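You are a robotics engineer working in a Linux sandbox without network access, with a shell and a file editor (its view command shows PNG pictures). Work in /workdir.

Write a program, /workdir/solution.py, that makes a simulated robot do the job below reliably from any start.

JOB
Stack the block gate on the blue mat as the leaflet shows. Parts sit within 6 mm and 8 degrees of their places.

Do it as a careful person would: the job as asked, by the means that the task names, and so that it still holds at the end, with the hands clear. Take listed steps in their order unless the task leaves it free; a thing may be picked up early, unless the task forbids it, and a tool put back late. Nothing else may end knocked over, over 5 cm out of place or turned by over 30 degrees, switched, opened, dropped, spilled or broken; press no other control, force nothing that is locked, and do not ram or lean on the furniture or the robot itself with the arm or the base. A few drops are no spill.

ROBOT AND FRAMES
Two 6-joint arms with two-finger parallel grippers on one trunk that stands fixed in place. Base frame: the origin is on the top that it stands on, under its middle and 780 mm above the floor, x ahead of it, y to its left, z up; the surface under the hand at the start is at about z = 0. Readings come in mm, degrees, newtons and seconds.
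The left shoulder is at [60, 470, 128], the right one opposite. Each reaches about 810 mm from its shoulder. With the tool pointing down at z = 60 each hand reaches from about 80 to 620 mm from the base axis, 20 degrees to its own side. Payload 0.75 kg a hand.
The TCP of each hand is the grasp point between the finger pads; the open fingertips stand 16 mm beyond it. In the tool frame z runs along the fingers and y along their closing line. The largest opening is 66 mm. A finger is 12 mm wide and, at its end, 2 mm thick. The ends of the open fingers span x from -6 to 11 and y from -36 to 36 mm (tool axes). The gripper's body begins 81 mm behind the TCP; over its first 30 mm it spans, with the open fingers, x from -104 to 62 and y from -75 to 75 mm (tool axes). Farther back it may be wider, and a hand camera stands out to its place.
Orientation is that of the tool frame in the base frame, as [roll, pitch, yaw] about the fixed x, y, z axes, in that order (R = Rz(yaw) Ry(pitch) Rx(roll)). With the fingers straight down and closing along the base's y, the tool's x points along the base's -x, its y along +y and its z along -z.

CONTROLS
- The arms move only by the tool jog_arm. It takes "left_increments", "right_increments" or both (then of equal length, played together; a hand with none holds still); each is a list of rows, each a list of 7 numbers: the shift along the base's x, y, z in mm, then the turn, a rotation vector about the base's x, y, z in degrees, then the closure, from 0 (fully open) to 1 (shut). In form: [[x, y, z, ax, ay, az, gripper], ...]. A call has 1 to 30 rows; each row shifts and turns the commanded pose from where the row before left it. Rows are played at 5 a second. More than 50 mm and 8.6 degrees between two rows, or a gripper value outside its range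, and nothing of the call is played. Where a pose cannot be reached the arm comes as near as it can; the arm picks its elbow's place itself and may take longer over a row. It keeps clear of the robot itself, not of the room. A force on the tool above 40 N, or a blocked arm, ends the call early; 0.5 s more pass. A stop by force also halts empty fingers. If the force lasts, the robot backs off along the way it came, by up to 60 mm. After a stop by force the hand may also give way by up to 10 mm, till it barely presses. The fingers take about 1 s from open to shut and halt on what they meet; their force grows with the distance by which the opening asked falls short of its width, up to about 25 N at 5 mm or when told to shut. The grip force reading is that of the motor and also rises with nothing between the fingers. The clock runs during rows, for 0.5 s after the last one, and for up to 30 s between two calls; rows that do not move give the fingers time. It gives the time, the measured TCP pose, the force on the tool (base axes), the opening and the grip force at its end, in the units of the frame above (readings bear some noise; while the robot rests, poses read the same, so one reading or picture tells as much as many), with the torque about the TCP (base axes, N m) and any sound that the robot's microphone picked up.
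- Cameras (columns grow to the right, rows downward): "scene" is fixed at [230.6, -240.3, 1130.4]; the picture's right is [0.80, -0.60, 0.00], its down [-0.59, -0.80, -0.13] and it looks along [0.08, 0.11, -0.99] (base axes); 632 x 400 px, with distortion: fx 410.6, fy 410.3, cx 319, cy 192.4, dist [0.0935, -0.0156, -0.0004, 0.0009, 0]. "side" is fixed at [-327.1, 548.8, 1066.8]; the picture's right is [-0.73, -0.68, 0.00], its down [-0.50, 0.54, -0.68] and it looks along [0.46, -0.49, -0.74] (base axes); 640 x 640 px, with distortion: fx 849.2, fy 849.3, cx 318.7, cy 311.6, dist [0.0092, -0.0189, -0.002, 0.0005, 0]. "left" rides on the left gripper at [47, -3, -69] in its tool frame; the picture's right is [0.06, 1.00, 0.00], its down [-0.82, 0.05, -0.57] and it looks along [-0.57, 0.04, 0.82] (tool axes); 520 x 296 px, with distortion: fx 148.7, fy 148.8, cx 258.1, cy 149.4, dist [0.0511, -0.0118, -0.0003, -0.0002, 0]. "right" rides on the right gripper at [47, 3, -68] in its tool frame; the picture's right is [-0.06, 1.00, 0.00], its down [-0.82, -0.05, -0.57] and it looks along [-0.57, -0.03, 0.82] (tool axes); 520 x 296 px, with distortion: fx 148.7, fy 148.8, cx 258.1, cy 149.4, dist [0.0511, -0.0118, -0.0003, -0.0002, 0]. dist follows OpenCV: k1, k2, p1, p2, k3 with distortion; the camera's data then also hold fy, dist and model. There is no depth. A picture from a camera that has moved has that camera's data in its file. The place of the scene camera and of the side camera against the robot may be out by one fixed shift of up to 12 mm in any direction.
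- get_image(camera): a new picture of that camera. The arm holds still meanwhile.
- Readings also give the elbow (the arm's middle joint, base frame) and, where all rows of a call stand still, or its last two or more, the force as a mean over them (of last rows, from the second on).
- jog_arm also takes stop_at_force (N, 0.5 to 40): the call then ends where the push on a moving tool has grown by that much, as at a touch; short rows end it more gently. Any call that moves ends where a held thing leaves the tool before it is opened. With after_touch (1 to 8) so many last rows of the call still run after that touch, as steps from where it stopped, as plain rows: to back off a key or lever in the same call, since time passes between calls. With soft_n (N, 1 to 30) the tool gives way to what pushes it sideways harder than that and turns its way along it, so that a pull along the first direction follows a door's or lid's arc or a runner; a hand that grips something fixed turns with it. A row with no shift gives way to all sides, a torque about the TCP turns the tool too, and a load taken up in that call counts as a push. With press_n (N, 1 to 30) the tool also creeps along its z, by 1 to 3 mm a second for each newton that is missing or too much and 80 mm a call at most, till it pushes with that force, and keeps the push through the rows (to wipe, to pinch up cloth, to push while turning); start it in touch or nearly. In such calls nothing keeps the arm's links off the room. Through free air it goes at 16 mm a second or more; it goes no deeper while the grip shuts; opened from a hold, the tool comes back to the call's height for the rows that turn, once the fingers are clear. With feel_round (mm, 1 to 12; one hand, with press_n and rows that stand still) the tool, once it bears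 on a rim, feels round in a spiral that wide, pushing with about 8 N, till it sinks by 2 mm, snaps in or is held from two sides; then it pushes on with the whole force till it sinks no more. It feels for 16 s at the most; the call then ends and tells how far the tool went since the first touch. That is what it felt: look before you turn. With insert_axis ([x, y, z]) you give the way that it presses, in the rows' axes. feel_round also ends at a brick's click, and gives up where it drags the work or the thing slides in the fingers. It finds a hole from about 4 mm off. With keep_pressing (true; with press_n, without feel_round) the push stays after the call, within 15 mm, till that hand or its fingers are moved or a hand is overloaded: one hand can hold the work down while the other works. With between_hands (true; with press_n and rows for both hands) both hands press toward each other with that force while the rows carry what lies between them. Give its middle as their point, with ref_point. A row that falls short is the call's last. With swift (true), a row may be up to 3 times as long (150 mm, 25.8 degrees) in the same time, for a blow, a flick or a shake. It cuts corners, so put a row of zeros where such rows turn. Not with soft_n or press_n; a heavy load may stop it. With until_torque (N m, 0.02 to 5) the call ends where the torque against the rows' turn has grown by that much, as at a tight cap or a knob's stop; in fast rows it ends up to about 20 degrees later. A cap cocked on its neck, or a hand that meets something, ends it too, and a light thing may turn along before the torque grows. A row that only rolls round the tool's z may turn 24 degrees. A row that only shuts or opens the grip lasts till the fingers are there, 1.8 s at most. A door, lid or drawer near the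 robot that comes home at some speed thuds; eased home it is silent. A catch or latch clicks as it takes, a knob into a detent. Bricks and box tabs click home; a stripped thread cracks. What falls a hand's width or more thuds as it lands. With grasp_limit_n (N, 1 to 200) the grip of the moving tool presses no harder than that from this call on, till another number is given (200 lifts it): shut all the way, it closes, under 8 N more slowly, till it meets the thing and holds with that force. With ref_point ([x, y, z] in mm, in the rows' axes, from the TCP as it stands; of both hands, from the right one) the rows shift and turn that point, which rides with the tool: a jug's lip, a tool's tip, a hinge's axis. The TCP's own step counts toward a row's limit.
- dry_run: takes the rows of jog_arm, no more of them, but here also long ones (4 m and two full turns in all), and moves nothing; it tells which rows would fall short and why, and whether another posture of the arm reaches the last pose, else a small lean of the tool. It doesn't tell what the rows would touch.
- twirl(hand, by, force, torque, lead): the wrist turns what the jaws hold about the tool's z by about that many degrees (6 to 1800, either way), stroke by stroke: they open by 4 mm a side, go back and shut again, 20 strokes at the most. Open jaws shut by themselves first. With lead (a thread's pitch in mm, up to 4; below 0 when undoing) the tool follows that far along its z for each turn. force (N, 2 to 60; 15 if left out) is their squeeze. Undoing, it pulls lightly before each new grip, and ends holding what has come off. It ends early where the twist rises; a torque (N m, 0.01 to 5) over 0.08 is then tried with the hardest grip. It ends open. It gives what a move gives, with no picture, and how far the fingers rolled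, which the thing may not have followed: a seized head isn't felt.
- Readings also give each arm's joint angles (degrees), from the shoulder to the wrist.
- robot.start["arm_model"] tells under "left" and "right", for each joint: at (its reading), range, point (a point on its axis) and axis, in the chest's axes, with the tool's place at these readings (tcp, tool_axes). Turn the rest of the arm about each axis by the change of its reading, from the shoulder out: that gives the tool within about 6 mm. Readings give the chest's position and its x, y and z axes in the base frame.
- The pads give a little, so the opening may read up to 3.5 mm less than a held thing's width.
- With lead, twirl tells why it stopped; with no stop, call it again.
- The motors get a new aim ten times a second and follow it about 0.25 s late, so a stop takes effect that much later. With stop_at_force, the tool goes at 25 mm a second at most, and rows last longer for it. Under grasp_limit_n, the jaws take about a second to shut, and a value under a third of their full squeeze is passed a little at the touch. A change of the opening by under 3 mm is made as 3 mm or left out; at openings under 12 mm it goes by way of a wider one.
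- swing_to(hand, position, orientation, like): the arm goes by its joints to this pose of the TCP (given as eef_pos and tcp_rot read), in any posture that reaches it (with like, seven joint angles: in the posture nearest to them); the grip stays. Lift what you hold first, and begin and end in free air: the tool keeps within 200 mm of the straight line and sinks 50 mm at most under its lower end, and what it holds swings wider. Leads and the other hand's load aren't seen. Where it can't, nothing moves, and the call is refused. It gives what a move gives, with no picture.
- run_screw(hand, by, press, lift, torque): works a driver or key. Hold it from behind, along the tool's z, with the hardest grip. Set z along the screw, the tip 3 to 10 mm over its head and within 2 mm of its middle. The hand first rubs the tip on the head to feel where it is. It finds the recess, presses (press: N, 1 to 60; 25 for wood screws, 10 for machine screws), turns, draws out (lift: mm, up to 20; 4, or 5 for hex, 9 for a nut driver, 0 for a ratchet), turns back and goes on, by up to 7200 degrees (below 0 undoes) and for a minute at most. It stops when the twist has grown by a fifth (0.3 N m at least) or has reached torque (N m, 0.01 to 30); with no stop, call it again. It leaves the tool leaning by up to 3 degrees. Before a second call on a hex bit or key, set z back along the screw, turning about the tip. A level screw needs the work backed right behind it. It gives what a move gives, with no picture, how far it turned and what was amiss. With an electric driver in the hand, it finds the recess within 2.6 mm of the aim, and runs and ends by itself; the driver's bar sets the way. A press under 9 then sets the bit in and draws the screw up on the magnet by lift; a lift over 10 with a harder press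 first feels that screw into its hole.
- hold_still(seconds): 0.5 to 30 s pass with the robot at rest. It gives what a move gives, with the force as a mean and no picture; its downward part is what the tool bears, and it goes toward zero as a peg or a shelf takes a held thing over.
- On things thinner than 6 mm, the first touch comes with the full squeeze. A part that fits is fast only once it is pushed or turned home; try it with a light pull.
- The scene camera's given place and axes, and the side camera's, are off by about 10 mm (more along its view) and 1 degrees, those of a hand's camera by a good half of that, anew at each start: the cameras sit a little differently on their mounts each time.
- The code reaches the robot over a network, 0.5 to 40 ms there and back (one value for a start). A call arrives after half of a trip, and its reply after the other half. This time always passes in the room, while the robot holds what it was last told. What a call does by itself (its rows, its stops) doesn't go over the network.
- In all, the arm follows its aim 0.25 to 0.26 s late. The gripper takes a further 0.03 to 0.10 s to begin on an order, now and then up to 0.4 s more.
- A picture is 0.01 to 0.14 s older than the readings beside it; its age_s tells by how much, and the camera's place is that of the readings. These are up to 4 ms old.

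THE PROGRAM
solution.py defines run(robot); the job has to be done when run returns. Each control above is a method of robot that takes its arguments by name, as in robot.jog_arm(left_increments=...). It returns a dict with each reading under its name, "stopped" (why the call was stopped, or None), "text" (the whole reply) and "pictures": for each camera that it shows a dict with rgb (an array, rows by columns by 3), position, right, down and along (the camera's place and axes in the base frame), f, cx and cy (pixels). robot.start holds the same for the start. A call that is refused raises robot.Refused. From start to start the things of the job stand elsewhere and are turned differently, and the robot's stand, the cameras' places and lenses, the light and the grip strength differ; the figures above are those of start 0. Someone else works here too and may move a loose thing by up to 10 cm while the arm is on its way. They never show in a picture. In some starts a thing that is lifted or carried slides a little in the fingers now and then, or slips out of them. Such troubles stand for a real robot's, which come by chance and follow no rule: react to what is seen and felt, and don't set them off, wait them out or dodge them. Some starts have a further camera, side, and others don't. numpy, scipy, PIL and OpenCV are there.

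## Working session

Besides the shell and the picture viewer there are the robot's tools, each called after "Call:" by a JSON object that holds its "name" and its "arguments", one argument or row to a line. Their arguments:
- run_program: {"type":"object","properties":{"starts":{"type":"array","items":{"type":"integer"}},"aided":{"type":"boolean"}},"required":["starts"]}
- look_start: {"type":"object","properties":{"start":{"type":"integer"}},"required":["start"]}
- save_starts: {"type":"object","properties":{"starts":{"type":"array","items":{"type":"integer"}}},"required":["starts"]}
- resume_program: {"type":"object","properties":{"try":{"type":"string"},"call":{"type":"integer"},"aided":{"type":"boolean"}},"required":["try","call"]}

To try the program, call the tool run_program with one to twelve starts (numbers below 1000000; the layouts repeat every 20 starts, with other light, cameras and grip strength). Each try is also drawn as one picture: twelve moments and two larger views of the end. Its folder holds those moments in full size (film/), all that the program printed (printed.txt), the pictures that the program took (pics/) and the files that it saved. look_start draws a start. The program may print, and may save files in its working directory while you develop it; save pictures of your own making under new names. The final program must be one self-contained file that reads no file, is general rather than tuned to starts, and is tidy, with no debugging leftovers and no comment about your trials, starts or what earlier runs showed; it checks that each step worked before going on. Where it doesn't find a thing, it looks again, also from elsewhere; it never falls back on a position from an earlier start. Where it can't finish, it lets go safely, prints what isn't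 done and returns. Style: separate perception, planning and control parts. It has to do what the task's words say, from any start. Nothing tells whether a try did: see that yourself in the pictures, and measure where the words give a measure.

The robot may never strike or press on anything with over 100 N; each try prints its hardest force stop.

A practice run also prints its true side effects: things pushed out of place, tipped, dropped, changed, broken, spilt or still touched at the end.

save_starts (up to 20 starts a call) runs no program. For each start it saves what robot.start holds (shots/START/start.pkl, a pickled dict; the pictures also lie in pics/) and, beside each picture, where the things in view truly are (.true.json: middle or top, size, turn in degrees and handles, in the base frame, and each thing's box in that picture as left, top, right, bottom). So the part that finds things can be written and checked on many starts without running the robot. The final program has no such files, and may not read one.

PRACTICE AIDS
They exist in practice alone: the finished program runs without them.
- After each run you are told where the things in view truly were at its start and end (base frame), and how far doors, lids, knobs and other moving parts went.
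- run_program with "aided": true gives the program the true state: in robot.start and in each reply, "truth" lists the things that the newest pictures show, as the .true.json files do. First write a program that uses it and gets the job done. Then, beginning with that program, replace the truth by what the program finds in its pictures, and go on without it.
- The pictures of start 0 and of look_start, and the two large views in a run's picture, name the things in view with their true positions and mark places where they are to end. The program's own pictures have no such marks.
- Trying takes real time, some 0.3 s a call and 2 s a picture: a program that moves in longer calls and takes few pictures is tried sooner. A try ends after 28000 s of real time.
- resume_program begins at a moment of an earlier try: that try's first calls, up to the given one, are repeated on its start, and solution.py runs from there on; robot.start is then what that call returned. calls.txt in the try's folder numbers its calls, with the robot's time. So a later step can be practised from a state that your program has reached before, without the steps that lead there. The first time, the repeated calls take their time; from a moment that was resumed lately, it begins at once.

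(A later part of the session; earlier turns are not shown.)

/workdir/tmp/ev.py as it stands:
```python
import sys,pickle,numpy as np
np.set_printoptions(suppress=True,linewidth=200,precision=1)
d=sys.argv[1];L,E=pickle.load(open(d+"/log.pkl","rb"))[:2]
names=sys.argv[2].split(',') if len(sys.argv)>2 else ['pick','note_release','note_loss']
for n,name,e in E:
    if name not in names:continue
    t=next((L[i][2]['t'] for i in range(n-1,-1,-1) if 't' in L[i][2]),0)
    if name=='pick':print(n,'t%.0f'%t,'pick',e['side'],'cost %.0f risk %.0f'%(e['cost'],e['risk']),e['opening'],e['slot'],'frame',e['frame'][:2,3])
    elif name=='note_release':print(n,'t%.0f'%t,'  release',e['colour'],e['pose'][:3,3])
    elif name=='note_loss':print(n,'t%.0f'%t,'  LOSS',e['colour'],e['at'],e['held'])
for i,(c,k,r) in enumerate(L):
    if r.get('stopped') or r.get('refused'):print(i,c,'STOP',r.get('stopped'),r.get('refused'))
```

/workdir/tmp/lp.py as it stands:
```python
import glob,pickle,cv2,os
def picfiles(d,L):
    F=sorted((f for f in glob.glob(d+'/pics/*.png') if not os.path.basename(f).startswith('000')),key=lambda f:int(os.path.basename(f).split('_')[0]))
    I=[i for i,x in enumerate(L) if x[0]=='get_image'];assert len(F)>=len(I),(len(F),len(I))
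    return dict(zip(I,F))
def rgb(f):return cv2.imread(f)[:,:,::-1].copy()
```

Call:
{"name": "run_program", "arguments": {
  "starts": [211,333,454,575,696,717,838,959],
  "aided": true
}}

```text
start 211: the program ran to its end; ended at 716 s after 499 calls; force stops 0; side effects: none; picture: runs/009_start211/film.png
truly, at the start (base frame, mm): green block middle [319.0, -5.0, 15.0], turned 175.0 degrees; purple block middle [495.0, -283.0, 15.0], turned -158.0 degrees; purple block middle [385.0, -343.0, 15.0], turned 179.0 degrees; green block middle [310.0, 317.0, 15.0], turned 176.0 degrees; green block middle [530.0, -368.0, 15.0], turned 162.0 degrees; long blue block middle [458.0, -108.0, 30.0], turned 178.0 degrees; long blue block middle [356.0, 226.0, 30.0], turned -161.0 degrees; long blue block middle [387.0, -118.0, 30.0], turned -142.0 degrees; long red block middle [264.0, -388.0, 15.0], turned -148.0 degrees; long red block middle [302.0, -267.0, 15.0], turned 169.0 degrees; green block middle [279.0, 219.0, 15.0], turned -180.0 degrees; purple block middle [280.0, 175.0, 15.0], turned -178.0 degrees; purple block middle [209.0, 194.0, 15.0], turned -163.0 degrees; green block middle [168.0, 273.0, 15.0], turned 157.0 degrees; round peg middle [415.0, 235.0, 30.0], turned 180.0 degrees; round peg middle [415.0, 300.0, 30.0], turned 180.0 degrees
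truly, at the end (base frame, mm): green block middle [319.0, -5.0, 15.0], turned 175.0 degrees; purple block middle [314.0, -51.0, 135.0], turned 176.0 degrees; purple block middle [315.0, -52.0, 15.0], turned -95.0 degrees; green block middle [325.0, 74.0, 15.0], turned 85.0 degrees; green block middle [312.0, -84.0, 15.0], turned -95.0 degrees; long blue block middle [315.0, -53.0, 60.0], turned 175.0 degrees; long blue block middle [323.0, 42.0, 60.0], turned 85.0 degrees; long blue block middle [319.0, -6.0, 60.0], turned -95.0 degrees; long red block middle [321.0, 25.0, 105.0], turned 176.0 degrees; long red block middle [316.0, -37.0, 105.0], turned 175.0 degrees; green block middle [318.0, -4.0, 135.0], turned 175.0 degrees; purple block middle [322.0, 42.0, 15.0], turned 175.0 degrees; purple block middle [322.0, 40.0, 135.0], turned 176.0 degrees; green block middle [319.0, -5.0, 165.0], turned 85.0 degrees; block scale tare button middle [199.0, 415.0, 19.0], slid to -0.0 (shut 0.0, open 2.0); round peg middle [415.0, 300.0, 30.0], turned 180.0 degrees
truly, parts that move: block scale tare button slides from 0 (shut) to 2 (open) mm: -0 at the start, -0 to -0 on the way, -0 at the end; timer reset button slides from 0 (shut) to 3 (open) mm: -0 at the start, -0 to -0 on the way, -0 at the end; block box lid turns from 0 (shut) to 104 (open) degrees: -0 at the start, -0 to -0 on the way, -0 at the end; timer stop button slides from 0 (shut) to 3 (open) mm: -0 at the start, -0 to -0 on the way, -0 at the end; timer start button slides from 0 (shut) to 3 (open) mm: -0 at the start, -0 to -0 on the way, -0 at the end; turntable platter turns from 0 (shut) to 360 (open) degrees: 0 at the start, 0 to 0 on the way, 0 at the end
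The gate is stacked.

start 333: the program ran to its end; ended at 349 s after 263 calls; force stops 0; side effects: none; picture: runs/009_start333/film.png
truly, at the start (base frame, mm): green block middle [315.0, 23.0, 15.0], turned 176.0 degrees; purple block middle [489.0, -277.0, 15.0], turned 172.0 degrees; purple block middle [463.0, -387.0, 15.0], turned -156.0 degrees; green block middle [262.0, 309.0, 15.0], turned -167.0 degrees; green block middle [386.0, -367.0, 15.0], turned -156.0 degrees; long blue block middle [554.0, -214.0, 30.0], turned -154.0 degrees; long blue block middle [349.0, 219.0, 30.0], turned -138.0 degrees; long blue block middle [434.0, -140.0, 30.0], turned 178.0 degrees; long red block middle [339.0, -449.0, 15.0], turned -178.0 degrees; long red block middle [234.0, -338.0, 15.0], turned -155.0 degrees; green block middle [272.0, 246.0, 15.0], turned -179.0 degrees; purple block middle [273.0, 202.0, 15.0], turned -177.0 degrees; purple block middle [171.0, 310.0, 15.0], turned 169.0 degrees; green block middle [212.0, 254.0, 15.0], turned 167.0 degrees; round peg middle [415.0, 300.0, 30.0], turned 180.0 degrees; round peg middle [415.0, 235.0, 30.0], turned 180.0 degrees
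truly, at the end (base frame, mm): green block middle [315.0, 23.0, 15.0], turned 176.0 degrees; purple block middle [313.0, -24.0, 15.0], turned 176.0 degrees; purple block middle [318.0, 67.0, 135.0], turned -4.0 degrees; green block middle [262.0, 309.0, 15.0], turned -167.0 degrees; green block middle [310.0, -56.0, 15.0], turned -94.0 degrees; long blue block middle [313.0, -24.0, 60.0], turned -94.0 degrees; long blue block middle [318.0, 69.0, 60.0], turned 176.0 degrees; long blue block middle [315.0, 23.0, 60.0], turned -94.0 degrees; long red block middle [312.0, -10.0, 105.0], turned 176.0 degrees; long red block middle [317.0, 54.0, 105.0], turned -4.0 degrees; green block middle [314.0, 23.0, 135.0], turned 176.0 degrees; purple block middle [318.0, 70.0, 15.0], turned 177.0 degrees; purple block middle [171.0, 310.0, 15.0], turned 169.0 degrees; green block middle [320.0, 101.0, 15.0], turned 87.0 degrees; block scale tare button middle [199.0, 415.0, 19.0], slid to -0.0 (shut 0.0, open 2.0); round peg middle [415.0, 300.0, 30.0], turned 180.0 degrees
truly, parts that move: block scale tare button slides from 0 (shut) to 2 (open) mm: -0 at the start, -0 to -0 on the way, -0 at the end
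Not done: the purple block -46 mm along the row and 135 mm up, the green block 0 mm along the row and 165 mm up

start 454: the program ran to its end; ended at 415 s after 331 calls; force stops 0; side effects: none; picture: runs/009_start454/film.png
truly, at the start (base frame, mm): green block middle [295.0, 4.0, 15.0], turned 176.0 degrees; purple block middle [370.0, -340.0, 15.0], turned 143.0 degrees; purple block middle [376.0, -208.0, 15.0], turned -149.0 degrees; green block middle [285.0, 291.0, 15.0], turned -170.0 degrees; green block middle [451.0, -366.0, 15.0], turned -144.0 degrees; long blue block middle [594.0, -241.0, 30.0], turned -170.0 degrees; long blue block middle [350.0, 279.0, 30.0], turned -164.0 degrees; long blue block middle [526.0, -161.0, 30.0], turned -174.0 degrees; long red block middle [329.0, -470.0, 15.0], turned -164.0 degrees; long red block middle [286.0, -331.0, 15.0], turned 169.0 degrees; green block middle [252.0, 227.0, 15.0], turned -179.0 degrees; purple block middle [254.0, 183.0, 15.0], turned -177.0 degrees; purple block middle [203.0, 330.0, 15.0], turned -155.0 degrees; green block middle [162.0, 164.0, 15.0], turned -150.0 degrees; orange block middle [400.0, -446.0, 15.0], turned -179.0 degrees; round peg middle [415.0, 300.0, 30.0], turned 180.0 degrees
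truly, at the end (base frame, mm): green block middle [295.0, 4.0, 15.0], turned 176.0 degrees; purple block middle [291.0, -43.0, 135.0], turned -94.0 degrees; purple block middle [293.0, -41.0, 15.0], turned -94.0 degrees; green block middle [295.0, 4.0, 135.0], turned 86.0 degrees; green block middle [291.0, -77.0, 15.0], turned -94.0 degrees; long blue block middle [292.0, -44.0, 60.0], turned -94.0 degrees; long blue block middle [298.0, 50.0, 60.0], turned 86.0 degrees; long blue block middle [296.0, 3.0, 60.0], turned -94.0 degrees; long red block middle [293.0, -28.0, 105.0], turned -4.0 degrees; long red block middle [298.0, 35.0, 105.0], turned 176.0 degrees; green block middle [300.0, 83.0, 15.0], turned 176.0 degrees; purple block middle [298.0, 50.0, 15.0], turned 176.0 degrees; purple block middle [298.0, 50.0, 135.0], turned 177.0 degrees; green block middle [295.0, 4.0, 165.0], turned -93.0 degrees; block scale tare button middle [199.0, 415.0, 19.0], slid to -0.0 (shut 0.0, open 2.0); round peg middle [415.0, 300.0, 30.0], turned 180.0 degrees
truly, parts that move: block scale tare button slides from 0 (shut) to 2 (open) mm: -0 at the start, -0 to -0 on the way, -0 at the end
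Trying again: the block is not where it was
The gate is stacked.

start 575: the program ran to its end; ended at 595 s after 503 calls; force stops 41, the hardest at 55 N; side effects: none; picture: runs/009_start575/film.png
truly, at the start (base frame, mm): green block middle [272.0, 2.0, 15.0], turned 170.0 degrees; purple block middle [479.0, -234.0, 15.0], turned -161.0 degrees; purple block middle [410.0, -313.0, 15.0], turned 159.0 degrees; green block middle [326.0, 311.0, 15.0], turned 179.0 degrees; green block middle [532.0, -348.0, 15.0], turned 178.0 degrees; long blue block middle [480.0, -174.0, 30.0], turned 144.0 degrees; long blue block middle [324.0, 260.0, 30.0], turned -171.0 degrees; long blue block middle [422.0, -156.0, 30.0], turned -127.0 degrees; long red block middle [334.0, -346.0, 15.0], turned -155.0 degrees; long red block middle [238.0, -315.0, 15.0], turned 150.0 degrees; green block middle [255.0, 229.0, 15.0], turned 174.0 degrees; purple block middle [252.0, 184.0, 15.0], turned 176.0 degrees; purple block middle [191.0, 168.0, 15.0], turned -179.0 degrees; green block middle [259.0, 294.0, 15.0], turned -154.0 degrees; round peg middle [415.0, 300.0, 30.0], turned 180.0 degrees; round peg middle [415.0, 235.0, 30.0], turned 180.0 degrees
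truly, at the end (base frame, mm): green block middle [272.0, 2.0, 15.0], turned 170.0 degrees; purple block middle [263.0, -43.0, 15.0], turned -11.0 degrees; purple block middle [410.0, -313.0, 15.0], turned 159.0 degrees; green block middle [287.0, 78.0, 15.0], turned 169.0 degrees; green block middle [259.0, -75.0, 15.0], turned -101.0 degrees; long blue block middle [264.0, -44.0, 60.0], turned 169.0 degrees; long blue block middle [280.0, 47.0, 60.0], turned 169.0 degrees; long blue block middle [272.0, 1.0, 60.0], turned -11.0 degrees; long red block middle [304.0, -357.0, 15.0], turned 176.0 degrees; long red block middle [238.0, -315.0, 15.0], turned 150.0 degrees; green block middle [255.0, 229.0, 15.0], turned 174.0 degrees; purple block middle [252.0, 184.0, 15.0], turned 176.0 degrees; purple block middle [280.0, 47.0, 15.0], turned 79.0 degrees; green block middle [259.0, 294.0, 15.0], turned -154.0 degrees; block scale tare button middle [199.0, 415.0, 19.0], slid to -0.0 (shut 0.0, open 2.0); round peg middle [415.0, 300.0, 30.0], turned 180.0 degrees
truly, parts that move: block scale tare button slides from 0 (shut) to 2 (open) mm: -0 at the start, -0 to -0 on the way, -0 at the end
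5 N (the readings are from after the stop); the commanded pose is now the measured one
Trying again: stopped in row 5 (right hand): the force on the tool passed its limit at 48 N (the readings are from after the stop); the commanded pose is now the measured one
Trying again: stopped in row 5 (right hand): the force on the tool passed its limit at 41 N (the readings are from after the stop); the commanded pose is now the measured one
Trying again: stopped in row 5 (right hand): the force on the tool passed its limit at 42 N (the readings are from after the stop); the commanded pose is now the measured one
Trying again: stopped in row 2 (right hand): the force on the tool passed its limit at 43 N (the readings are from after the stop); the commanded pose is now the measured one
Trying again: stopped in row 2 (right hand): the force on the tool passed its limit at 42 N (the readings are from after the stop); the commanded pose is now the measured one
Trying again: stopped in row 5 (right hand): the force on the tool passed its limit at 42 N (the readings are from after the stop); the commanded pose is now the measured one
Trying again: stopped in row 5 (right hand): the force on the tool passed its limit at 44 N (the readings are from after the stop); the commanded pose is now the measured one
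Trying again: stopped in row 5 (right hand): the force on the tool passed its limit at 45 N (the readings are from after the stop); the commanded pose is now the measured one
Trying again: stopped in row 2 (right hand): the force on the tool passed its limit at 45 N (the readings are from after the stop); the commanded pose is now the measured one
Trying again: stopped in row 5 (right hand): the force on the tool passed its limit at 41 N (the readings are from after the stop); the commanded pose is now the measured one
Trying again: stopped in row 2 (right hand): the force on the tool passed its limit at 42 N (the readings are from after the stop); the commanded pose is now the measured one
Trying again: stopped in row 5 (right hand): the force on the tool passed its limit at 42 N (the readings are from after the stop); the commanded pose is now the measured one
Not done: the red block 31 mm along the row and 105 mm up, the red block -31 mm along the row and 105 mm up, the green block 0 mm along the row and 135 mm up, the purple block 46 mm along the row and 135 mm up, the purple block -46 mm along the row and 135 mm up, the green block 0 mm along the row and 165 mm up

start 696: the program ran to its end; ended at 397 s after 315 calls; force stops 0; side effects: none; picture: runs/009_start696/film.png
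truly, at the start (base frame, mm): green block middle [319.0, 4.0, 15.0], turned -179.0 degrees; purple block middle [576.0, -349.0, 15.0], turned 164.0 degrees; purple block middle [437.0, -334.0, 15.0], turned -176.0 degrees; green block middle [365.0, 269.0, 15.0], turned 176.0 degrees; green block middle [494.0, -386.0, 15.0], turned -144.0 degrees; long blue block middle [502.0, -167.0, 30.0], turned 167.0 degrees; long blue block middle [351.0, 206.0, 30.0], turned 162.0 degrees; long blue block middle [406.0, -136.0, 30.0], turned 173.0 degrees; long red block middle [364.0, -377.0, 15.0], turned -153.0 degrees; long red block middle [303.0, -239.0, 15.0], turned -175.0 degrees; green block middle [257.0, 223.0, 15.0], turned -174.0 degrees; purple block middle [263.0, 179.0, 15.0], turned -172.0 degrees; purple block middle [204.0, 324.0, 15.0], turned 174.0 degrees; green block middle [286.0, 272.0, 15.0], turned 171.0 degrees; long orange block middle [301.0, -152.0, 15.0], turned -179.0 degrees; round peg middle [415.0, 235.0, 30.0], turned 180.0 degrees
truly, at the end (base frame, mm): green block middle [319.0, 4.0, 15.0], turned -179.0 degrees; purple block middle [320.0, -43.0, 135.0], turned -90.0 degrees; purple block middle [319.0, -43.0, 15.0], turned -90.0 degrees; green block middle [319.0, 5.0, 165.0], turned 91.0 degrees; green block middle [320.0, -75.0, 15.0], turned 0.0 degrees; long blue block middle [320.0, -44.0, 60.0], turned -180.0 degrees; long blue block middle [319.0, 50.0, 60.0], turned 91.0 degrees; long blue block middle [319.0, 3.0, 60.0], turned -179.0 degrees; long red block middle [319.0, -29.0, 105.0], turned 2.0 degrees; long red block middle [319.0, 34.0, 105.0], turned -179.0 degrees; green block middle [318.0, 83.0, 15.0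], turned -179.0 degrees; purple block middle [319.0, 49.0, 15.0], turned -179.0 degrees; purple block middle [318.0, 50.0, 135.0], turned -179.0 degrees; green block middle [320.0, 4.0, 135.0], turned -179.0 degrees; block scale tare button middle [199.0, 415.0, 19.0], slid to -0.0 (shut 0.0, open 2.0); round peg middle [415.0, 300.0, 30.0], turned 180.0 degrees
truly, parts that move: block scale tare button slides from 0 (shut) to 2 (open) mm: -0 at the start, -0 to -0 on the way, -0 at the end
The gate is stacked.

start 717: the program ran to its end; ended at 387 s after 308 calls; force stops 0; side effects: none; picture: runs/009_start717/film.png
truly, at the start (base frame, mm): green block middle [321.0, 8.0, 15.0], turned 176.0 degrees; purple block middle [504.0, -241.0, 15.0], turned -156.0 degrees; purple block middle [481.0, -346.0, 15.0], turned 168.0 degrees; green block middle [340.0, 317.0, 15.0], turned -166.0 degrees; green block middle [534.0, -370.0, 15.0], turned -162.0 degrees; long blue block middle [468.0, -168.0, 30.0], turned -158.0 degrees; long blue block middle [339.0, 177.0, 30.0], turned -142.0 degrees; long blue block middle [371.0, -182.0, 30.0], turned -159.0 degrees; long red block middle [407.0, -338.0, 15.0], turned -173.0 degrees; long red block middle [325.0, -281.0, 15.0], turned -153.0 degrees; green block middle [278.0, 232.0, 15.0], turned -179.0 degrees; purple block middle [279.0, 187.0, 15.0], turned -177.0 degrees; purple block middle [270.0, 327.0, 15.0], turned -151.0 degrees; green block middle [177.0, 194.0, 15.0], turned 159.0 degrees; long orange block middle [301.0, -152.0, 15.0], turned -179.0 degrees; round peg middle [415.0, 300.0, 30.0], turned 180.0 degrees
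truly, at the end (base frame, mm): green block middle [322.0, 9.0, 15.0], turned 177.0 degrees; purple block middle [319.0, -38.0, 15.0], turned -94.0 degrees; purple block middle [319.0, -38.0, 135.0], turned -93.0 degrees; green block middle [321.0, 8.0, 165.0], turned 87.0 degrees; green block middle [317.0, -71.0, 15.0], turned -94.0 degrees; long blue block middle [318.0, -38.0, 60.0], turned -94.0 degrees; long blue block middle [324.0, 54.0, 60.0], turned 177.0 degrees; long blue block middle [320.0, 6.0, 60.0], turned -94.0 degrees; long red block middle [324.0, 39.0, 105.0], turned 177.0 degrees; long red block middle [319.0, -24.0, 105.0], turned -4.0 degrees; green block middle [322.0, 8.0, 135.0], turned 177.0 degrees; purple block middle [324.0, 54.0, 135.0], turned 176.0 degrees; purple block middle [325.0, 54.0, 15.0], turned 177.0 degrees; green block middle [326.0, 86.0, 15.0], turned 86.0 degrees; block scale tare button middle [199.0, 415.0, 19.0], slid to -0.0 (shut 0.0, open 2.0); round peg middle [415.0, 300.0, 30.0], turned 180.0 degrees
truly, parts that move: block scale tare button slides from 0 (shut) to 2 (open) mm: -0 at the start, -0 to -0 on the way, -0 at the end
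The gate is stacked.

start 838: the program ran to its end; ended at 322 s after 242 calls; force stops 0; side effects: none; picture: runs/009_start838/film.png
truly, at the start (base frame, mm): green block middle [311.0, 9.0, 15.0], turned 175.0 degrees; purple block middle [572.0, -316.0, 15.0], turned 147.0 degrees; purple block middle [465.0, -219.0, 15.0], turned 150.0 degrees; green block middle [256.0, 291.0, 15.0], turned 160.0 degrees; green block middle [478.0, -378.0, 15.0], turned -167.0 degrees; long blue block middle [492.0, -115.0, 30.0], turned -153.0 degrees; long blue block middle [367.0, 174.0, 30.0], turned -166.0 degrees; long blue block middle [406.0, -188.0, 30.0], turned -158.0 degrees; long red block middle [370.0, -310.0, 15.0], turned -179.0 degrees; long red block middle [249.0, -264.0, 15.0], turned -150.0 degrees; green block middle [271.0, 233.0, 15.0], turned -180.0 degrees; purple block middle [272.0, 188.0, 15.0], turned -178.0 degrees; purple block middle [174.0, 309.0, 15.0], turned 179.0 degrees; green block middle [182.0, 167.0, 15.0], turned 171.0 degrees; long orange block middle [301.0, -152.0, 15.0], turned -179.0 degrees; round peg middle [415.0, 300.0, 30.0], turned 180.0 degrees
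truly, at the end (base frame, mm): green block middle [311.0, 9.0, 15.0], turned 175.0 degrees; purple block middle [572.0, -316.0, 15.0], turned 147.0 degrees; purple block middle [307.0, -38.0, 15.0], turned -95.0 degrees; green block middle [256.0, 291.0, 15.0], turned 160.0 degrees; green block middle [305.0, -71.0, 15.0], turned 175.0 degrees; long blue block middle [311.0, 9.0, 60.0], turned -95.0 degrees; long blue block middle [315.0, 54.0, 60.0], turned 175.0 degrees; long blue block middle [307.0, -37.0, 60.0], turned 175.0 degrees; long red block middle [309.0, -23.0, 105.0], turned 175.0 degrees; long red block middle [313.0, 39.0, 105.0], turned -4.0 degrees; green block middle [318.0, 87.0, 15.0], turned 175.0 degrees; purple block middle [315.0, 54.0, 15.0], turned 175.0 degrees; purple block middle [174.0, 309.0, 15.0], turned 179.0 degrees; green block middle [350.0, 191.0, 15.0], turned 135.0 degrees; block scale tare button middle [199.0, 415.0, 19.0], slid to -0.0 (shut 0.0, open 2.0); round peg middle [415.0, 300.0, 30.0], turned 180.0 degrees
truly, parts that move: block scale tare button slides from 0 (shut) to 2 (open) mm: -0 at the start, -0 to -0 on the way, -0 at the end
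Trying again: the gate has changed
Not done: the green block 78 mm along the row and 15 mm up, the green block 0 mm along the row and 135 mm up, the purple block 46 mm along the row and 135 mm up, the purple block -46 mm along the row and 135 mm up, the green block 0 mm along the row and 165 mm up

start 959: the program ran to its end; ended at 404 s after 318 calls; force stops 0; side effects: none; picture: runs/009_start959/film.png
truly, at the start (base frame, mm): green block middle [322.0, 20.0, 15.0], turned -178.0 degrees; purple block middle [501.0, -348.0, 15.0], turned -170.0 degrees; purple block middle [438.0, -269.0, 15.0], turned 169.0 degrees; green block middle [356.0, 222.0, 15.0], turned -178.0 degrees; green block middle [430.0, -330.0, 15.0], turned 160.0 degrees; long blue block middle [561.0, -245.0, 30.0], turned 148.0 degrees; long blue block middle [337.0, 294.0, 30.0], turned -150.0 degrees; long blue block middle [394.0, -112.0, 30.0], turned -167.0 degrees; long red block middle [343.0, -348.0, 15.0], turned 163.0 degrees; long red block middle [253.0, -331.0, 15.0], turned -141.0 degrees; green block middle [257.0, 239.0, 15.0], turned -173.0 degrees; purple block middle [263.0, 195.0, 15.0], turned -171.0 degrees; purple block middle [237.0, 307.0, 15.0], turned -172.0 degrees; green block middle [201.0, 190.0, 15.0], turned -162.0 degrees; long orange block middle [301.0, -152.0, 15.0], turned -179.0 degrees; round peg middle [415.0, 235.0, 30.0], turned 180.0 degrees
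truly, at the end (base frame, mm): green block middle [322.0, 21.0, 15.0], turned -178.0 degrees; purple block middle [324.0, -26.0, 15.0], turned -88.0 degrees; purple block middle [323.0, -26.0, 135.0], turned -89.0 degrees; green block middle [321.0, 21.0, 135.0], turned 91.0 degrees; green block middle [325.0, -59.0, 15.0], turned -178.0 degrees; long blue block middle [323.0, -26.0, 60.0], turned -88.0 degrees; long blue block middle [321.0, 67.0, 60.0], turned -179.0 degrees; long blue block middle [322.0, 20.0, 60.0], turned -89.0 degrees; long red block middle [324.0, -11.0, 105.0], turned -178.0 degrees; long red block middle [321.0, 51.0, 105.0], turned -178.0 degrees; green block middle [320.0, 99.0, 15.0], turned -178.0 degrees; purple block middle [321.0, 66.0, 135.0], turned 92.0 degrees; purple block middle [321.0, 66.0, 15.0], turned -178.0 degrees; green block middle [322.0, 21.0, 165.0], turned -178.0 degrees; block scale tare button middle [199.0, 415.0, 19.0], slid to -0.0 (shut 0.0, open 2.0); round peg middle [415.0, 300.0, 30.0], turned 180.0 degrees
truly, parts that move: block scale tare button slides from 0 (shut) to 2 (open) mm: -0 at the start, -0 to -0 on the way, -0 at the end
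The gate is stacked.
```

```bash
cd /workdir; cat tmp/o1; for s in 575 838 333 211 454; do echo == $s; python3 tmp/ev.py runs/009_start$s pick,note_loss | cut -c1-170 | head -24; done
```

```text
Trying again: the fingers did not close on the block
Trying again: the block is not where it was
Trying again: the thing left the tool
Trying again: the thing left the tool
Not done: the purple block -46 mm along the row and 135 mm up, the green block 0 mm along the row and 165 mm up
1 sim 639 calls 499 pics 189 wall 48 [ 0.   0.4  0.5  0.9  1.4  0.4  0.8  0.6  0.3  1.4  0.1  0.3 91.9 30. ] ['moved purple', 'moved purple', 'slip green', 'BLOCK HIT -4.5 at [313.9  63.  108.8]', 'BLOCK HIT -4.5 at [313.9  63.  108.8]', 'release gap -4.3 tilt 0', 'slip green', 'slide']
Trying again: the fingers did not close on the block
Trying again: the block is not where it was
Trying again: the thing left the tool
The gate is stacked.
2 sim 393 calls 341 pics 120 wall 30 [0.  0.5 0.7 0.9 1.4 0.4 0.2 0.7 0.5 1.1 0.5 0.2 0.  0.3] ['moved purple', 'moved purple', 'slip blue', 'HAND HIT -4.8 at [358.6 258.1  51.8]', 'HAND HIT -4.8 at [358.9 258.   37.1]', 'HAND HIT -5.2 at [358.8 257.8  26.8]', 'HAND HIT -9.6 at [358.8 257.3  22.5]', 'HAND HIT -9.6 at [358.8 257.3  22.5]', 'HAND HIT -9.6 at [358.8 257.3  22.5]', 'HAND HIT -6.1 at [358.6 257.2  29. ]', 'HAND HIT -5.5 at [358.4 257.2  45.4]', 'HAND HIT -2.9 at [358.4 257.3  56.8]']
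Trying again: the thing left the tool
The gate is stacked.
3 sim 351 calls 309 pics 110 wall 26 [0.  0.  1.1 1.2 1.7 0.2 0.3 0.8 0.9 1.2 0.1 0.4 0.2 0.3] ['moved purple', 'grip off -7.1', 'moved purple', 'slide', 'slip green', 'slide', 'slide', 'slide']
Stopped: the hand did not get where it was sent
While clearing the hands: the hand did not get where it was sent
Not done: the mat could not be surveyed.
4 sim 15 calls 9 pics 0 wall 0 [  0.  140.7 212.8  78.   78.  188.9 151.  119.1 332.  273.  120.  184.9 244.3 150. ] []
Trying again: the block is not where it was
The gate is stacked.
5 sim 347 calls 303 pics 109 wall 28 [0.  0.3 0.8 0.6 1.5 0.1 0.4 0.5 1.8 1.2 0.6 0.2 1.  0.7] ['moved purple', 'moved purple', 'slide', 'slide', 'slide', 'slide', 'BLOCK HIT -5.7 at [259.6  28.5 113. ]', 'BLOCK HIT -5.7 at [259.6  28.5 113. ]', 'release gap -5.6 tilt 0', 'slide', 'BLOCK HIT -3.4 at [272.2 -46.  141.5]']
Trying again: the fingers did not close on the block
Trying again: the block is not where it was
Trying again: the thing left the tool
Trying again: the thing left the tool
Trying again: the thing left the tool
Trying again: the thing left the tool
The gate is stacked.
6 sim 445 calls 393 pics 137 wall 42 [0.  0.5 0.4 0.8 1.7 0.6 0.5 0.4 0.7 1.  0.3 0.3 0.3 0.2] ['moved purple', 'moved purple', 'slide', 'slip green', 'slide', 'slip blue', 'BLOCK HIT -3.1 at [311.5  44.9 108.8]', 'BLOCK HIT -3.1 at [311.5  44.9 108.8]', 'slip red', 'slide', 'BLOCK HIT -3.1 at [304.9 -16.  111.9]', 'slide']
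Trying again: the fingers did not close on the block
Trying again: the thing left the tool
Trying again: the thing left the tool
Not done: the purple block -46 mm along the row and 135 mm up, the green block 0 mm along the row and 165 mm up
7 sim 356 calls 311 pics 108 wall 37 [ 0.   0.9  0.2  1.1  0.8  0.2  0.6  0.4  0.9  1.   0.5  1.  91.1 30. ] ['moved purple', 'moved purple', 'slide', 'slide', 'slide', 'slip blue', 'slide', 'slide', 'slip purple']
Trying again: the fingers did not close on the block
Trying again: the block is not where it was
Trying again: the thing left the tool
Trying again: the thing left the tool
Trying again: the thing left the tool
The gate is stacked.
8 sim 403 calls 361 pics 127 wall 35 [0.  0.4 0.5 0.6 1.4 0.6 0.7 0.2 0.3 0.9 0.4 0.2 0.2 0.2] ['moved purple', 'HAND HIT -3.5 at [277.4 193.4  36.7]', 'HAND HIT -6.1 at [277.6 193.7  26.2]', 'HAND HIT -8.0 at [277.5 193.6  21.9]', 'HAND HIT -8.0 at [277.5 193.6  21.9]', 'HAND HIT -8.0 at [277.5 193.6  21.9]', 'HAND HIT -4.0 at [277.9 193.3  36.8]', 'moved purple', 'slide', 'slide', 'slip green', 'slide']
Trying again: the fingers did not close on the block
Trying again: the thing left the tool
The gate is stacked.
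9 sim 381 calls 336 pics 119 wall 28 [0.  0.1 0.2 0.5 1.2 0.7 0.6 0.5 0.6 1.4 0.3 0.3 0.5 0.2] ['moved purple', 'moved purple', 'slide', 'slide', 'slide', 'slip blue', 'slide']
Trying again: the fingers did not close on the block
Trying again: the thing left the tool
The gate is stacked.
10 sim 384 calls 340 pics 120 wall 31 [0.  0.6 0.6 1.2 1.3 0.1 0.6 0.3 0.4 1.2 0.6 0.3 0.3 0. ] ['moved purple', 'moved purple', 'slip blue', 'slide', 'slide']
Trying again: the fingers did not close on the block
Trying again: the block is not where it was
Trying again: the thing left the tool
Not done: the red block -31 mm along the row and 105 mm up, the green block 0 mm along the row and 135 mm up, the purple block 46 mm along the row and 135 mm up, the purple block -46 mm along the row and 135 mm up, the green block 0 mm along the row and 165 mm up
11 sim 277 calls 240 pics 87 wall 26 [  0.    0.6   0.5   1.    0.8   0.3   0.5   0.5   0.5  62.5 120.  120.  120.  150. ] ['moved purple', 'moved purple', 'BLOCK HIT -5.0 at [321.9  26.8 107.4]', 'BLOCK HIT -5.0 at [321.9  26.8 107.4]', 'release gap -4.8 tilt 0', 'slip red']
Traceback (most recent call last):
  File "/workdir/tmp/fake.py", line 105, in <module>
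    f=Fake(seed,**kw);t=time.time();run(f);print(seed,'sim %.0f'%f.t,'calls',f.n,'pics',f.pics,'wall %.0f'%(time.time()-t),f.score(),f.notes[:12],flush=True)
  File "/workdir/tmp/fake.py", line 15, in __init__
    b=B();n=t['name'];b.colour=[c for c in COL if c in n][0];b.half=UPRIGHT if b.colour in('blue','peg') else LYING if 'long' in n else CUBE
                               ~~~~~~~~~~~~~~~~~~~~~~~~~~^^^
IndexError: list index out of range
== 575
34 t37   LOSS other [ 602.6 -448.9   15. ] False
43 t53 pick left cost 9 risk 0 52 [ 0. 46. 15.] frame [271.7   0.5]
65 t85 pick right cost 17 risk 0 52 [  0. -46.  15.] frame [271.6   0.2]
86 t115 pick left cost 11 risk 4 52 [ 0. 78. 15.] frame [271.3   0.4]
107 t142 pick right cost 8 risk 0 52 [  0. -78.  15.] frame [271.2   0.3]
131 t172 pick left cost 10 risk 0 52 [ 0. 46. 60.] frame [271.1   0.4]
151 t197 pick right cost 23 risk 0 52 [ 0.  0. 60.] frame [271.1   0.3]
171 t222 pick right cost 12 risk 4 52 [  0. -46.  60.] frame [271.1   0.3]
186 t242   LOSS red [ 336.  -347.4   15. ] False
201 t263   LOSS red [ 335.8 -347.    15. ] False
195 jog_arm STOP stopped in row 1 (right hand): the force on the tool passed its limit at 46 N (the readings are from after the stop); the commanded pose is now the measu
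207 jog_arm STOP stopped in row 1 (right hand): the force on the tool passed its limit at 55 N (the readings are from after the stop); the commanded pose is now the measu
217 jog_arm STOP stopped in row 2 (right hand): the force on the tool passed its limit at 42 N (the readings are from after the stop); the commanded pose is now the measu
224 jog_arm STOP stopped in row 5 (right hand): the force on the tool passed its limit at 45 N (the readings are from after the stop); the commanded pose is now the measu
232 jog_arm STOP stopped in row 2 (right hand): the force on the tool passed its limit at 46 N (the readings are from after the stop); the commanded pose is now the measu
239 jog_arm STOP stopped in row 5 (right hand): the force on the tool passed its limit at 42 N (the readings are from after the stop); the commanded pose is now the measu
247 jog_arm STOP stopped in row 2 (right hand): the force on the tool passed its limit at 42 N (the readings are from after the stop); the commanded pose is now the measu
254 jog_arm STOP stopped in row 5 (right hand): the force on the tool passed its limit at 47 N (the readings are from after the stop); the commanded pose is now the measu
261 jog_arm STOP stopped in row 5 (right hand): the force on the tool passed its limit at 45 N (the readings are from after the stop); the commanded pose is now the measu
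269 jog_arm STOP stopped in row 2 (right hand): the force on the tool passed its limit at 46 N (the readings are from after the stop); the commanded pose is now the measu
278 jog_arm STOP stopped in row 1 (right hand): the force on the tool passed its limit at 52 N (the readings are from after the stop); the commanded pose is now the measu
287 jog_arm STOP stopped in row 5 (right hand): the force on the tool passed its limit at 40 N (the readings are from after the stop); the commanded pose is now the measu
294 jog_arm STOP stopped in row 5 (right hand): the force on the tool passed its limit at 47 N (the readings are from after the stop); the commanded pose is now the measu
301 jog_arm STOP stopped in row 5 (right hand): the force on the tool passed its limit at 47 N (the readings are from after the stop); the commanded pose is now the measu
== 838
43 t55 pick left cost 4 risk 0 52 [ 0. 46. 15.] frame [312.    6.6]
63 t82 pick right cost 13 risk 0 52 [  0. -46.  15.] frame [312.    6.3]
83 t112 pick left cost -2 risk 0 52 [ 0. 78. 15.] frame [312.    6.5]
105 t141 pick right cost 16 risk 0 52 [  0. -78.  15.] frame [312.    6.7]
125 t167 pick left cost 3 risk 0 52 [ 0. 46. 60.] frame [312.1   6.8]
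145 t193 pick right cost 22 risk 0 52 [ 0.  0. 60.] frame [312.1   6.8]
164 t215 pick right cost 11 risk 0 52 [  0. -46.  60.] frame [312.1   6.7]
183 t239 pick right cost 62 risk 8 52 [  0.  31. 105.] frame [312.1   6.7]
202 t264 pick right cost 42 risk 18 52 [  0. -31. 105.] frame [312.2   6.7]
218 t285   LOSS green [318.4  85.1  15. ] False
224 t291 pick left cost 32 risk 0 52 [  0.   0. 135.] frame [312.3   6.8]
== 333
43 t55 pick left cost 33 risk 17 43 [ 0. 46. 15.] frame [310.1  19.7]
63 t80 pick right cost 20 risk 2 52 [  0. -46.  15.] frame [309.9  19.3]
84 t107 pick left cost -0 risk 0 52 [ 0. 78. 15.] frame [310.   19.5]
104 t134 pick right cost 10 risk 0 52 [  0. -78.  15.] frame [310.1  19.5]
125 t161 pick left cost 2 risk 2 52 [ 0. 46. 60.] frame [310.   19.5]
145 t187 pick right cost 28 risk 0 52 [ 0.  0. 60.] frame [310.1  19.5]
164 t210 pick right cost 17 risk 0 52 [  0. -46.  60.] frame [310.   19.6]
183 t235 pick right cost 106 risk 32 43 [  0.  31. 105.] frame [310.   19.5]
204 t262 pick right cost 60 risk 9 43 [  0. -31. 105.] frame [310.   19.6]
226 t290 pick left cost 28 risk 0 52 [  0.   0. 135.] frame [310.   19.6]
246 t316 pick right cost 71 risk 0 52 [  0.  46. 135.] frame [310.1  19.6]
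== 211
147 t241   LOSS other [420.3 204.5  15. ] False
153 t248 pick left cost 7 risk 1 52 [ 0. 46. 15.] frame [318.5  -4.5]
173 t273 pick right cost 10 risk 0 52 [  0. -46.  15.] frame [318.6  -4.7]
193 t300 pick left cost 7 risk 0 52 [ 0. 78. 15.] frame [318.7  -4.6]
214 t329 pick right cost 14 risk 0 52 [  0. -78.  15.] frame [318.7  -4.6]
237 t360 pick left cost 11 risk 0 52 [ 0. 46. 60.] frame [318.7  -4.5]
257 t387 pick right cost 14 risk 0 52 [ 0.  0. 60.] frame [318.6  -4.6]
277 t409 pick right cost 9 risk 0 52 [  0. -46.  60.] frame [318.6  -4.6]
296 t431 pick right cost 99 risk 44 52 [  0.  31. 105.] frame [318.7  -4.5]
320 t465   LOSS other [420.  235.7  15. ] False
400 t592 pick right cost 17 risk 0 52 [  0. -31. 105.] frame [318.7  -4.5]
416 t612   LOSS other [420.4 207.2  15. ] False
422 t619 pick left cost 38 risk 0 52 [  0.   0. 135.] frame [318.6  -4.4]
443 t642 pick left cost 16 risk 0 52 [  0.  46. 135.] frame [318.7  -4.5]
463 t667 pick right cost 21 risk 0 52 [  0. -46. 135.] frame [318.7  -4.6]
483 t691 pick left cost 69 risk 4 52 [  0.   0. 165.] frame [318.7  -4.5]
== 454
43 t52 pick left cost 4 risk 0 52 [ 0. 46. 15.] frame [294.1   3.9]
65 t78 pick right cost 10 risk 6 52 [  0. -46.  15.] frame [294.1   3.8]
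92 t112 pick left cost -0 risk 0 52 [ 0. 78. 15.] frame [294.1   3.9]
116 t140 pick right cost 7 risk 0 52 [  0. -78.  15.] frame [294.1   3.9]
140 t170 pick left cost 10 risk 0 52 [ 0. 46. 60.] frame [294.1   4. ]
160 t197 pick right cost 27 risk 0 52 [ 0.  0. 60.] frame [294.2   4.1]
180 t220 pick right cost 23 risk 0 52 [  0. -46.  60.] frame [294.2   4.1]
202 t246 pick right cost 56 risk 2 52 [  0.  31. 105.] frame [294.3   4.2]
229 t278 pick right cost 36 risk 6 52 [  0. -31. 105.] frame [294.3   4.3]
251 t308 pick left cost 34 risk 0 52 [  0.   0. 135.] frame [294.3   4.3]
272 t333 pick left cost 25 risk 0 52 [  0.  46. 135.] frame [294.3   4.3]
293 t359 pick right cost 20 risk 0 52 [  0. -46. 135.] frame [294.3   4.2]
315 t390 pick left cost 41 risk 2 52 [  0.   0. 165.] frame [294.3   4.2]
```

View /workdir/runs/009_start575/film.png

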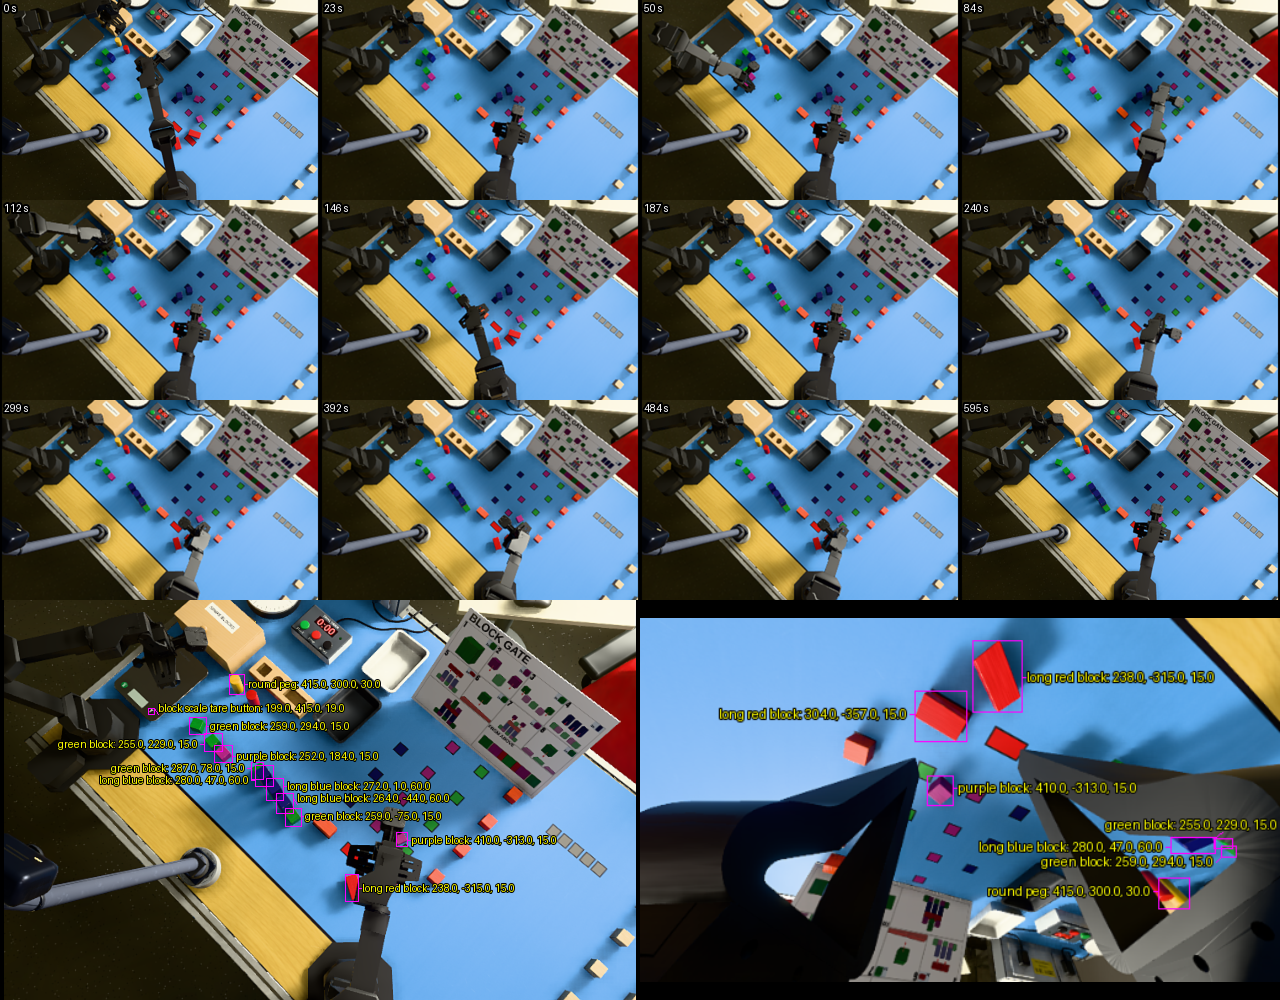

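```bash
cd /workdir; export OMP_NUM_THREADS=1 OPENBLAS_NUM_THREADS=1; sed -n 184,220p runs/009_start575/calls.txt | cut -c1-110; S='(33,35,37,186,188,190,192,194,198,200)' python3 tmp/rp.py runs/009_start575 | cut -c1-900
```

```text
184 241.8 s jog_arm
185 241.8 s get_image
186 243.6 s jog_arm
187 247.8 s jog_arm
188 247.8 s get_image
189 253.2 s jog_arm
190 253.2 s get_image
191 255.1 s jog_arm
192 255.1 s get_image
193 256.9 s jog_arm
194 257.9 s jog_arm
195 258.6 s jog_arm
196 259.8 s jog_arm
197 260.5 s swing_to
198 262.1 s jog_arm
199 263.2 s jog_arm
200 263.3 s get_image
201 266.3 s jog_arm
202 266.3 s get_image
203 268.1 s jog_arm
204 268.1 s get_image
205 269.9 s jog_arm
206 270.9 s jog_arm
207 271.6 s jog_arm
208 272.7 s jog_arm
209 273.4 s swing_to
210 275.0 s jog_arm
211 276.2 s jog_arm
212 276.2 s get_image
213 277.7 s jog_arm
214 279.2 s jog_arm
215 279.2 s get_image
216 281.0 s jog_arm
217 282.0 s jog_arm
218 283.1 s jog_arm
219 283.9 s swing_to
220 285.8 s jog_arm
runs/009_start575 29:-o[603,-449,15] 200:-r[336,-347,15] 200:+r[322,-359,15] 437:+o[300,-270,15] 455:-o[300,-270,15]
   L dx [ 0.2 -0.2  0.2] dy [0.3 1.  0.7] dz [0.4 0.2 0.4] yaw [1. 1. 1.]
   R dx [0.1 0.5 0.1 0.2] dy [-0.2  0.3  1.4  0.6] dz [ 0.3  0.2  0.7 -0.6] yaw [1. 1. 1. 1.]
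rms [0.25, 0.75, 0.44, 1.0] max [0.5 1.4 0.7 1.1]
```

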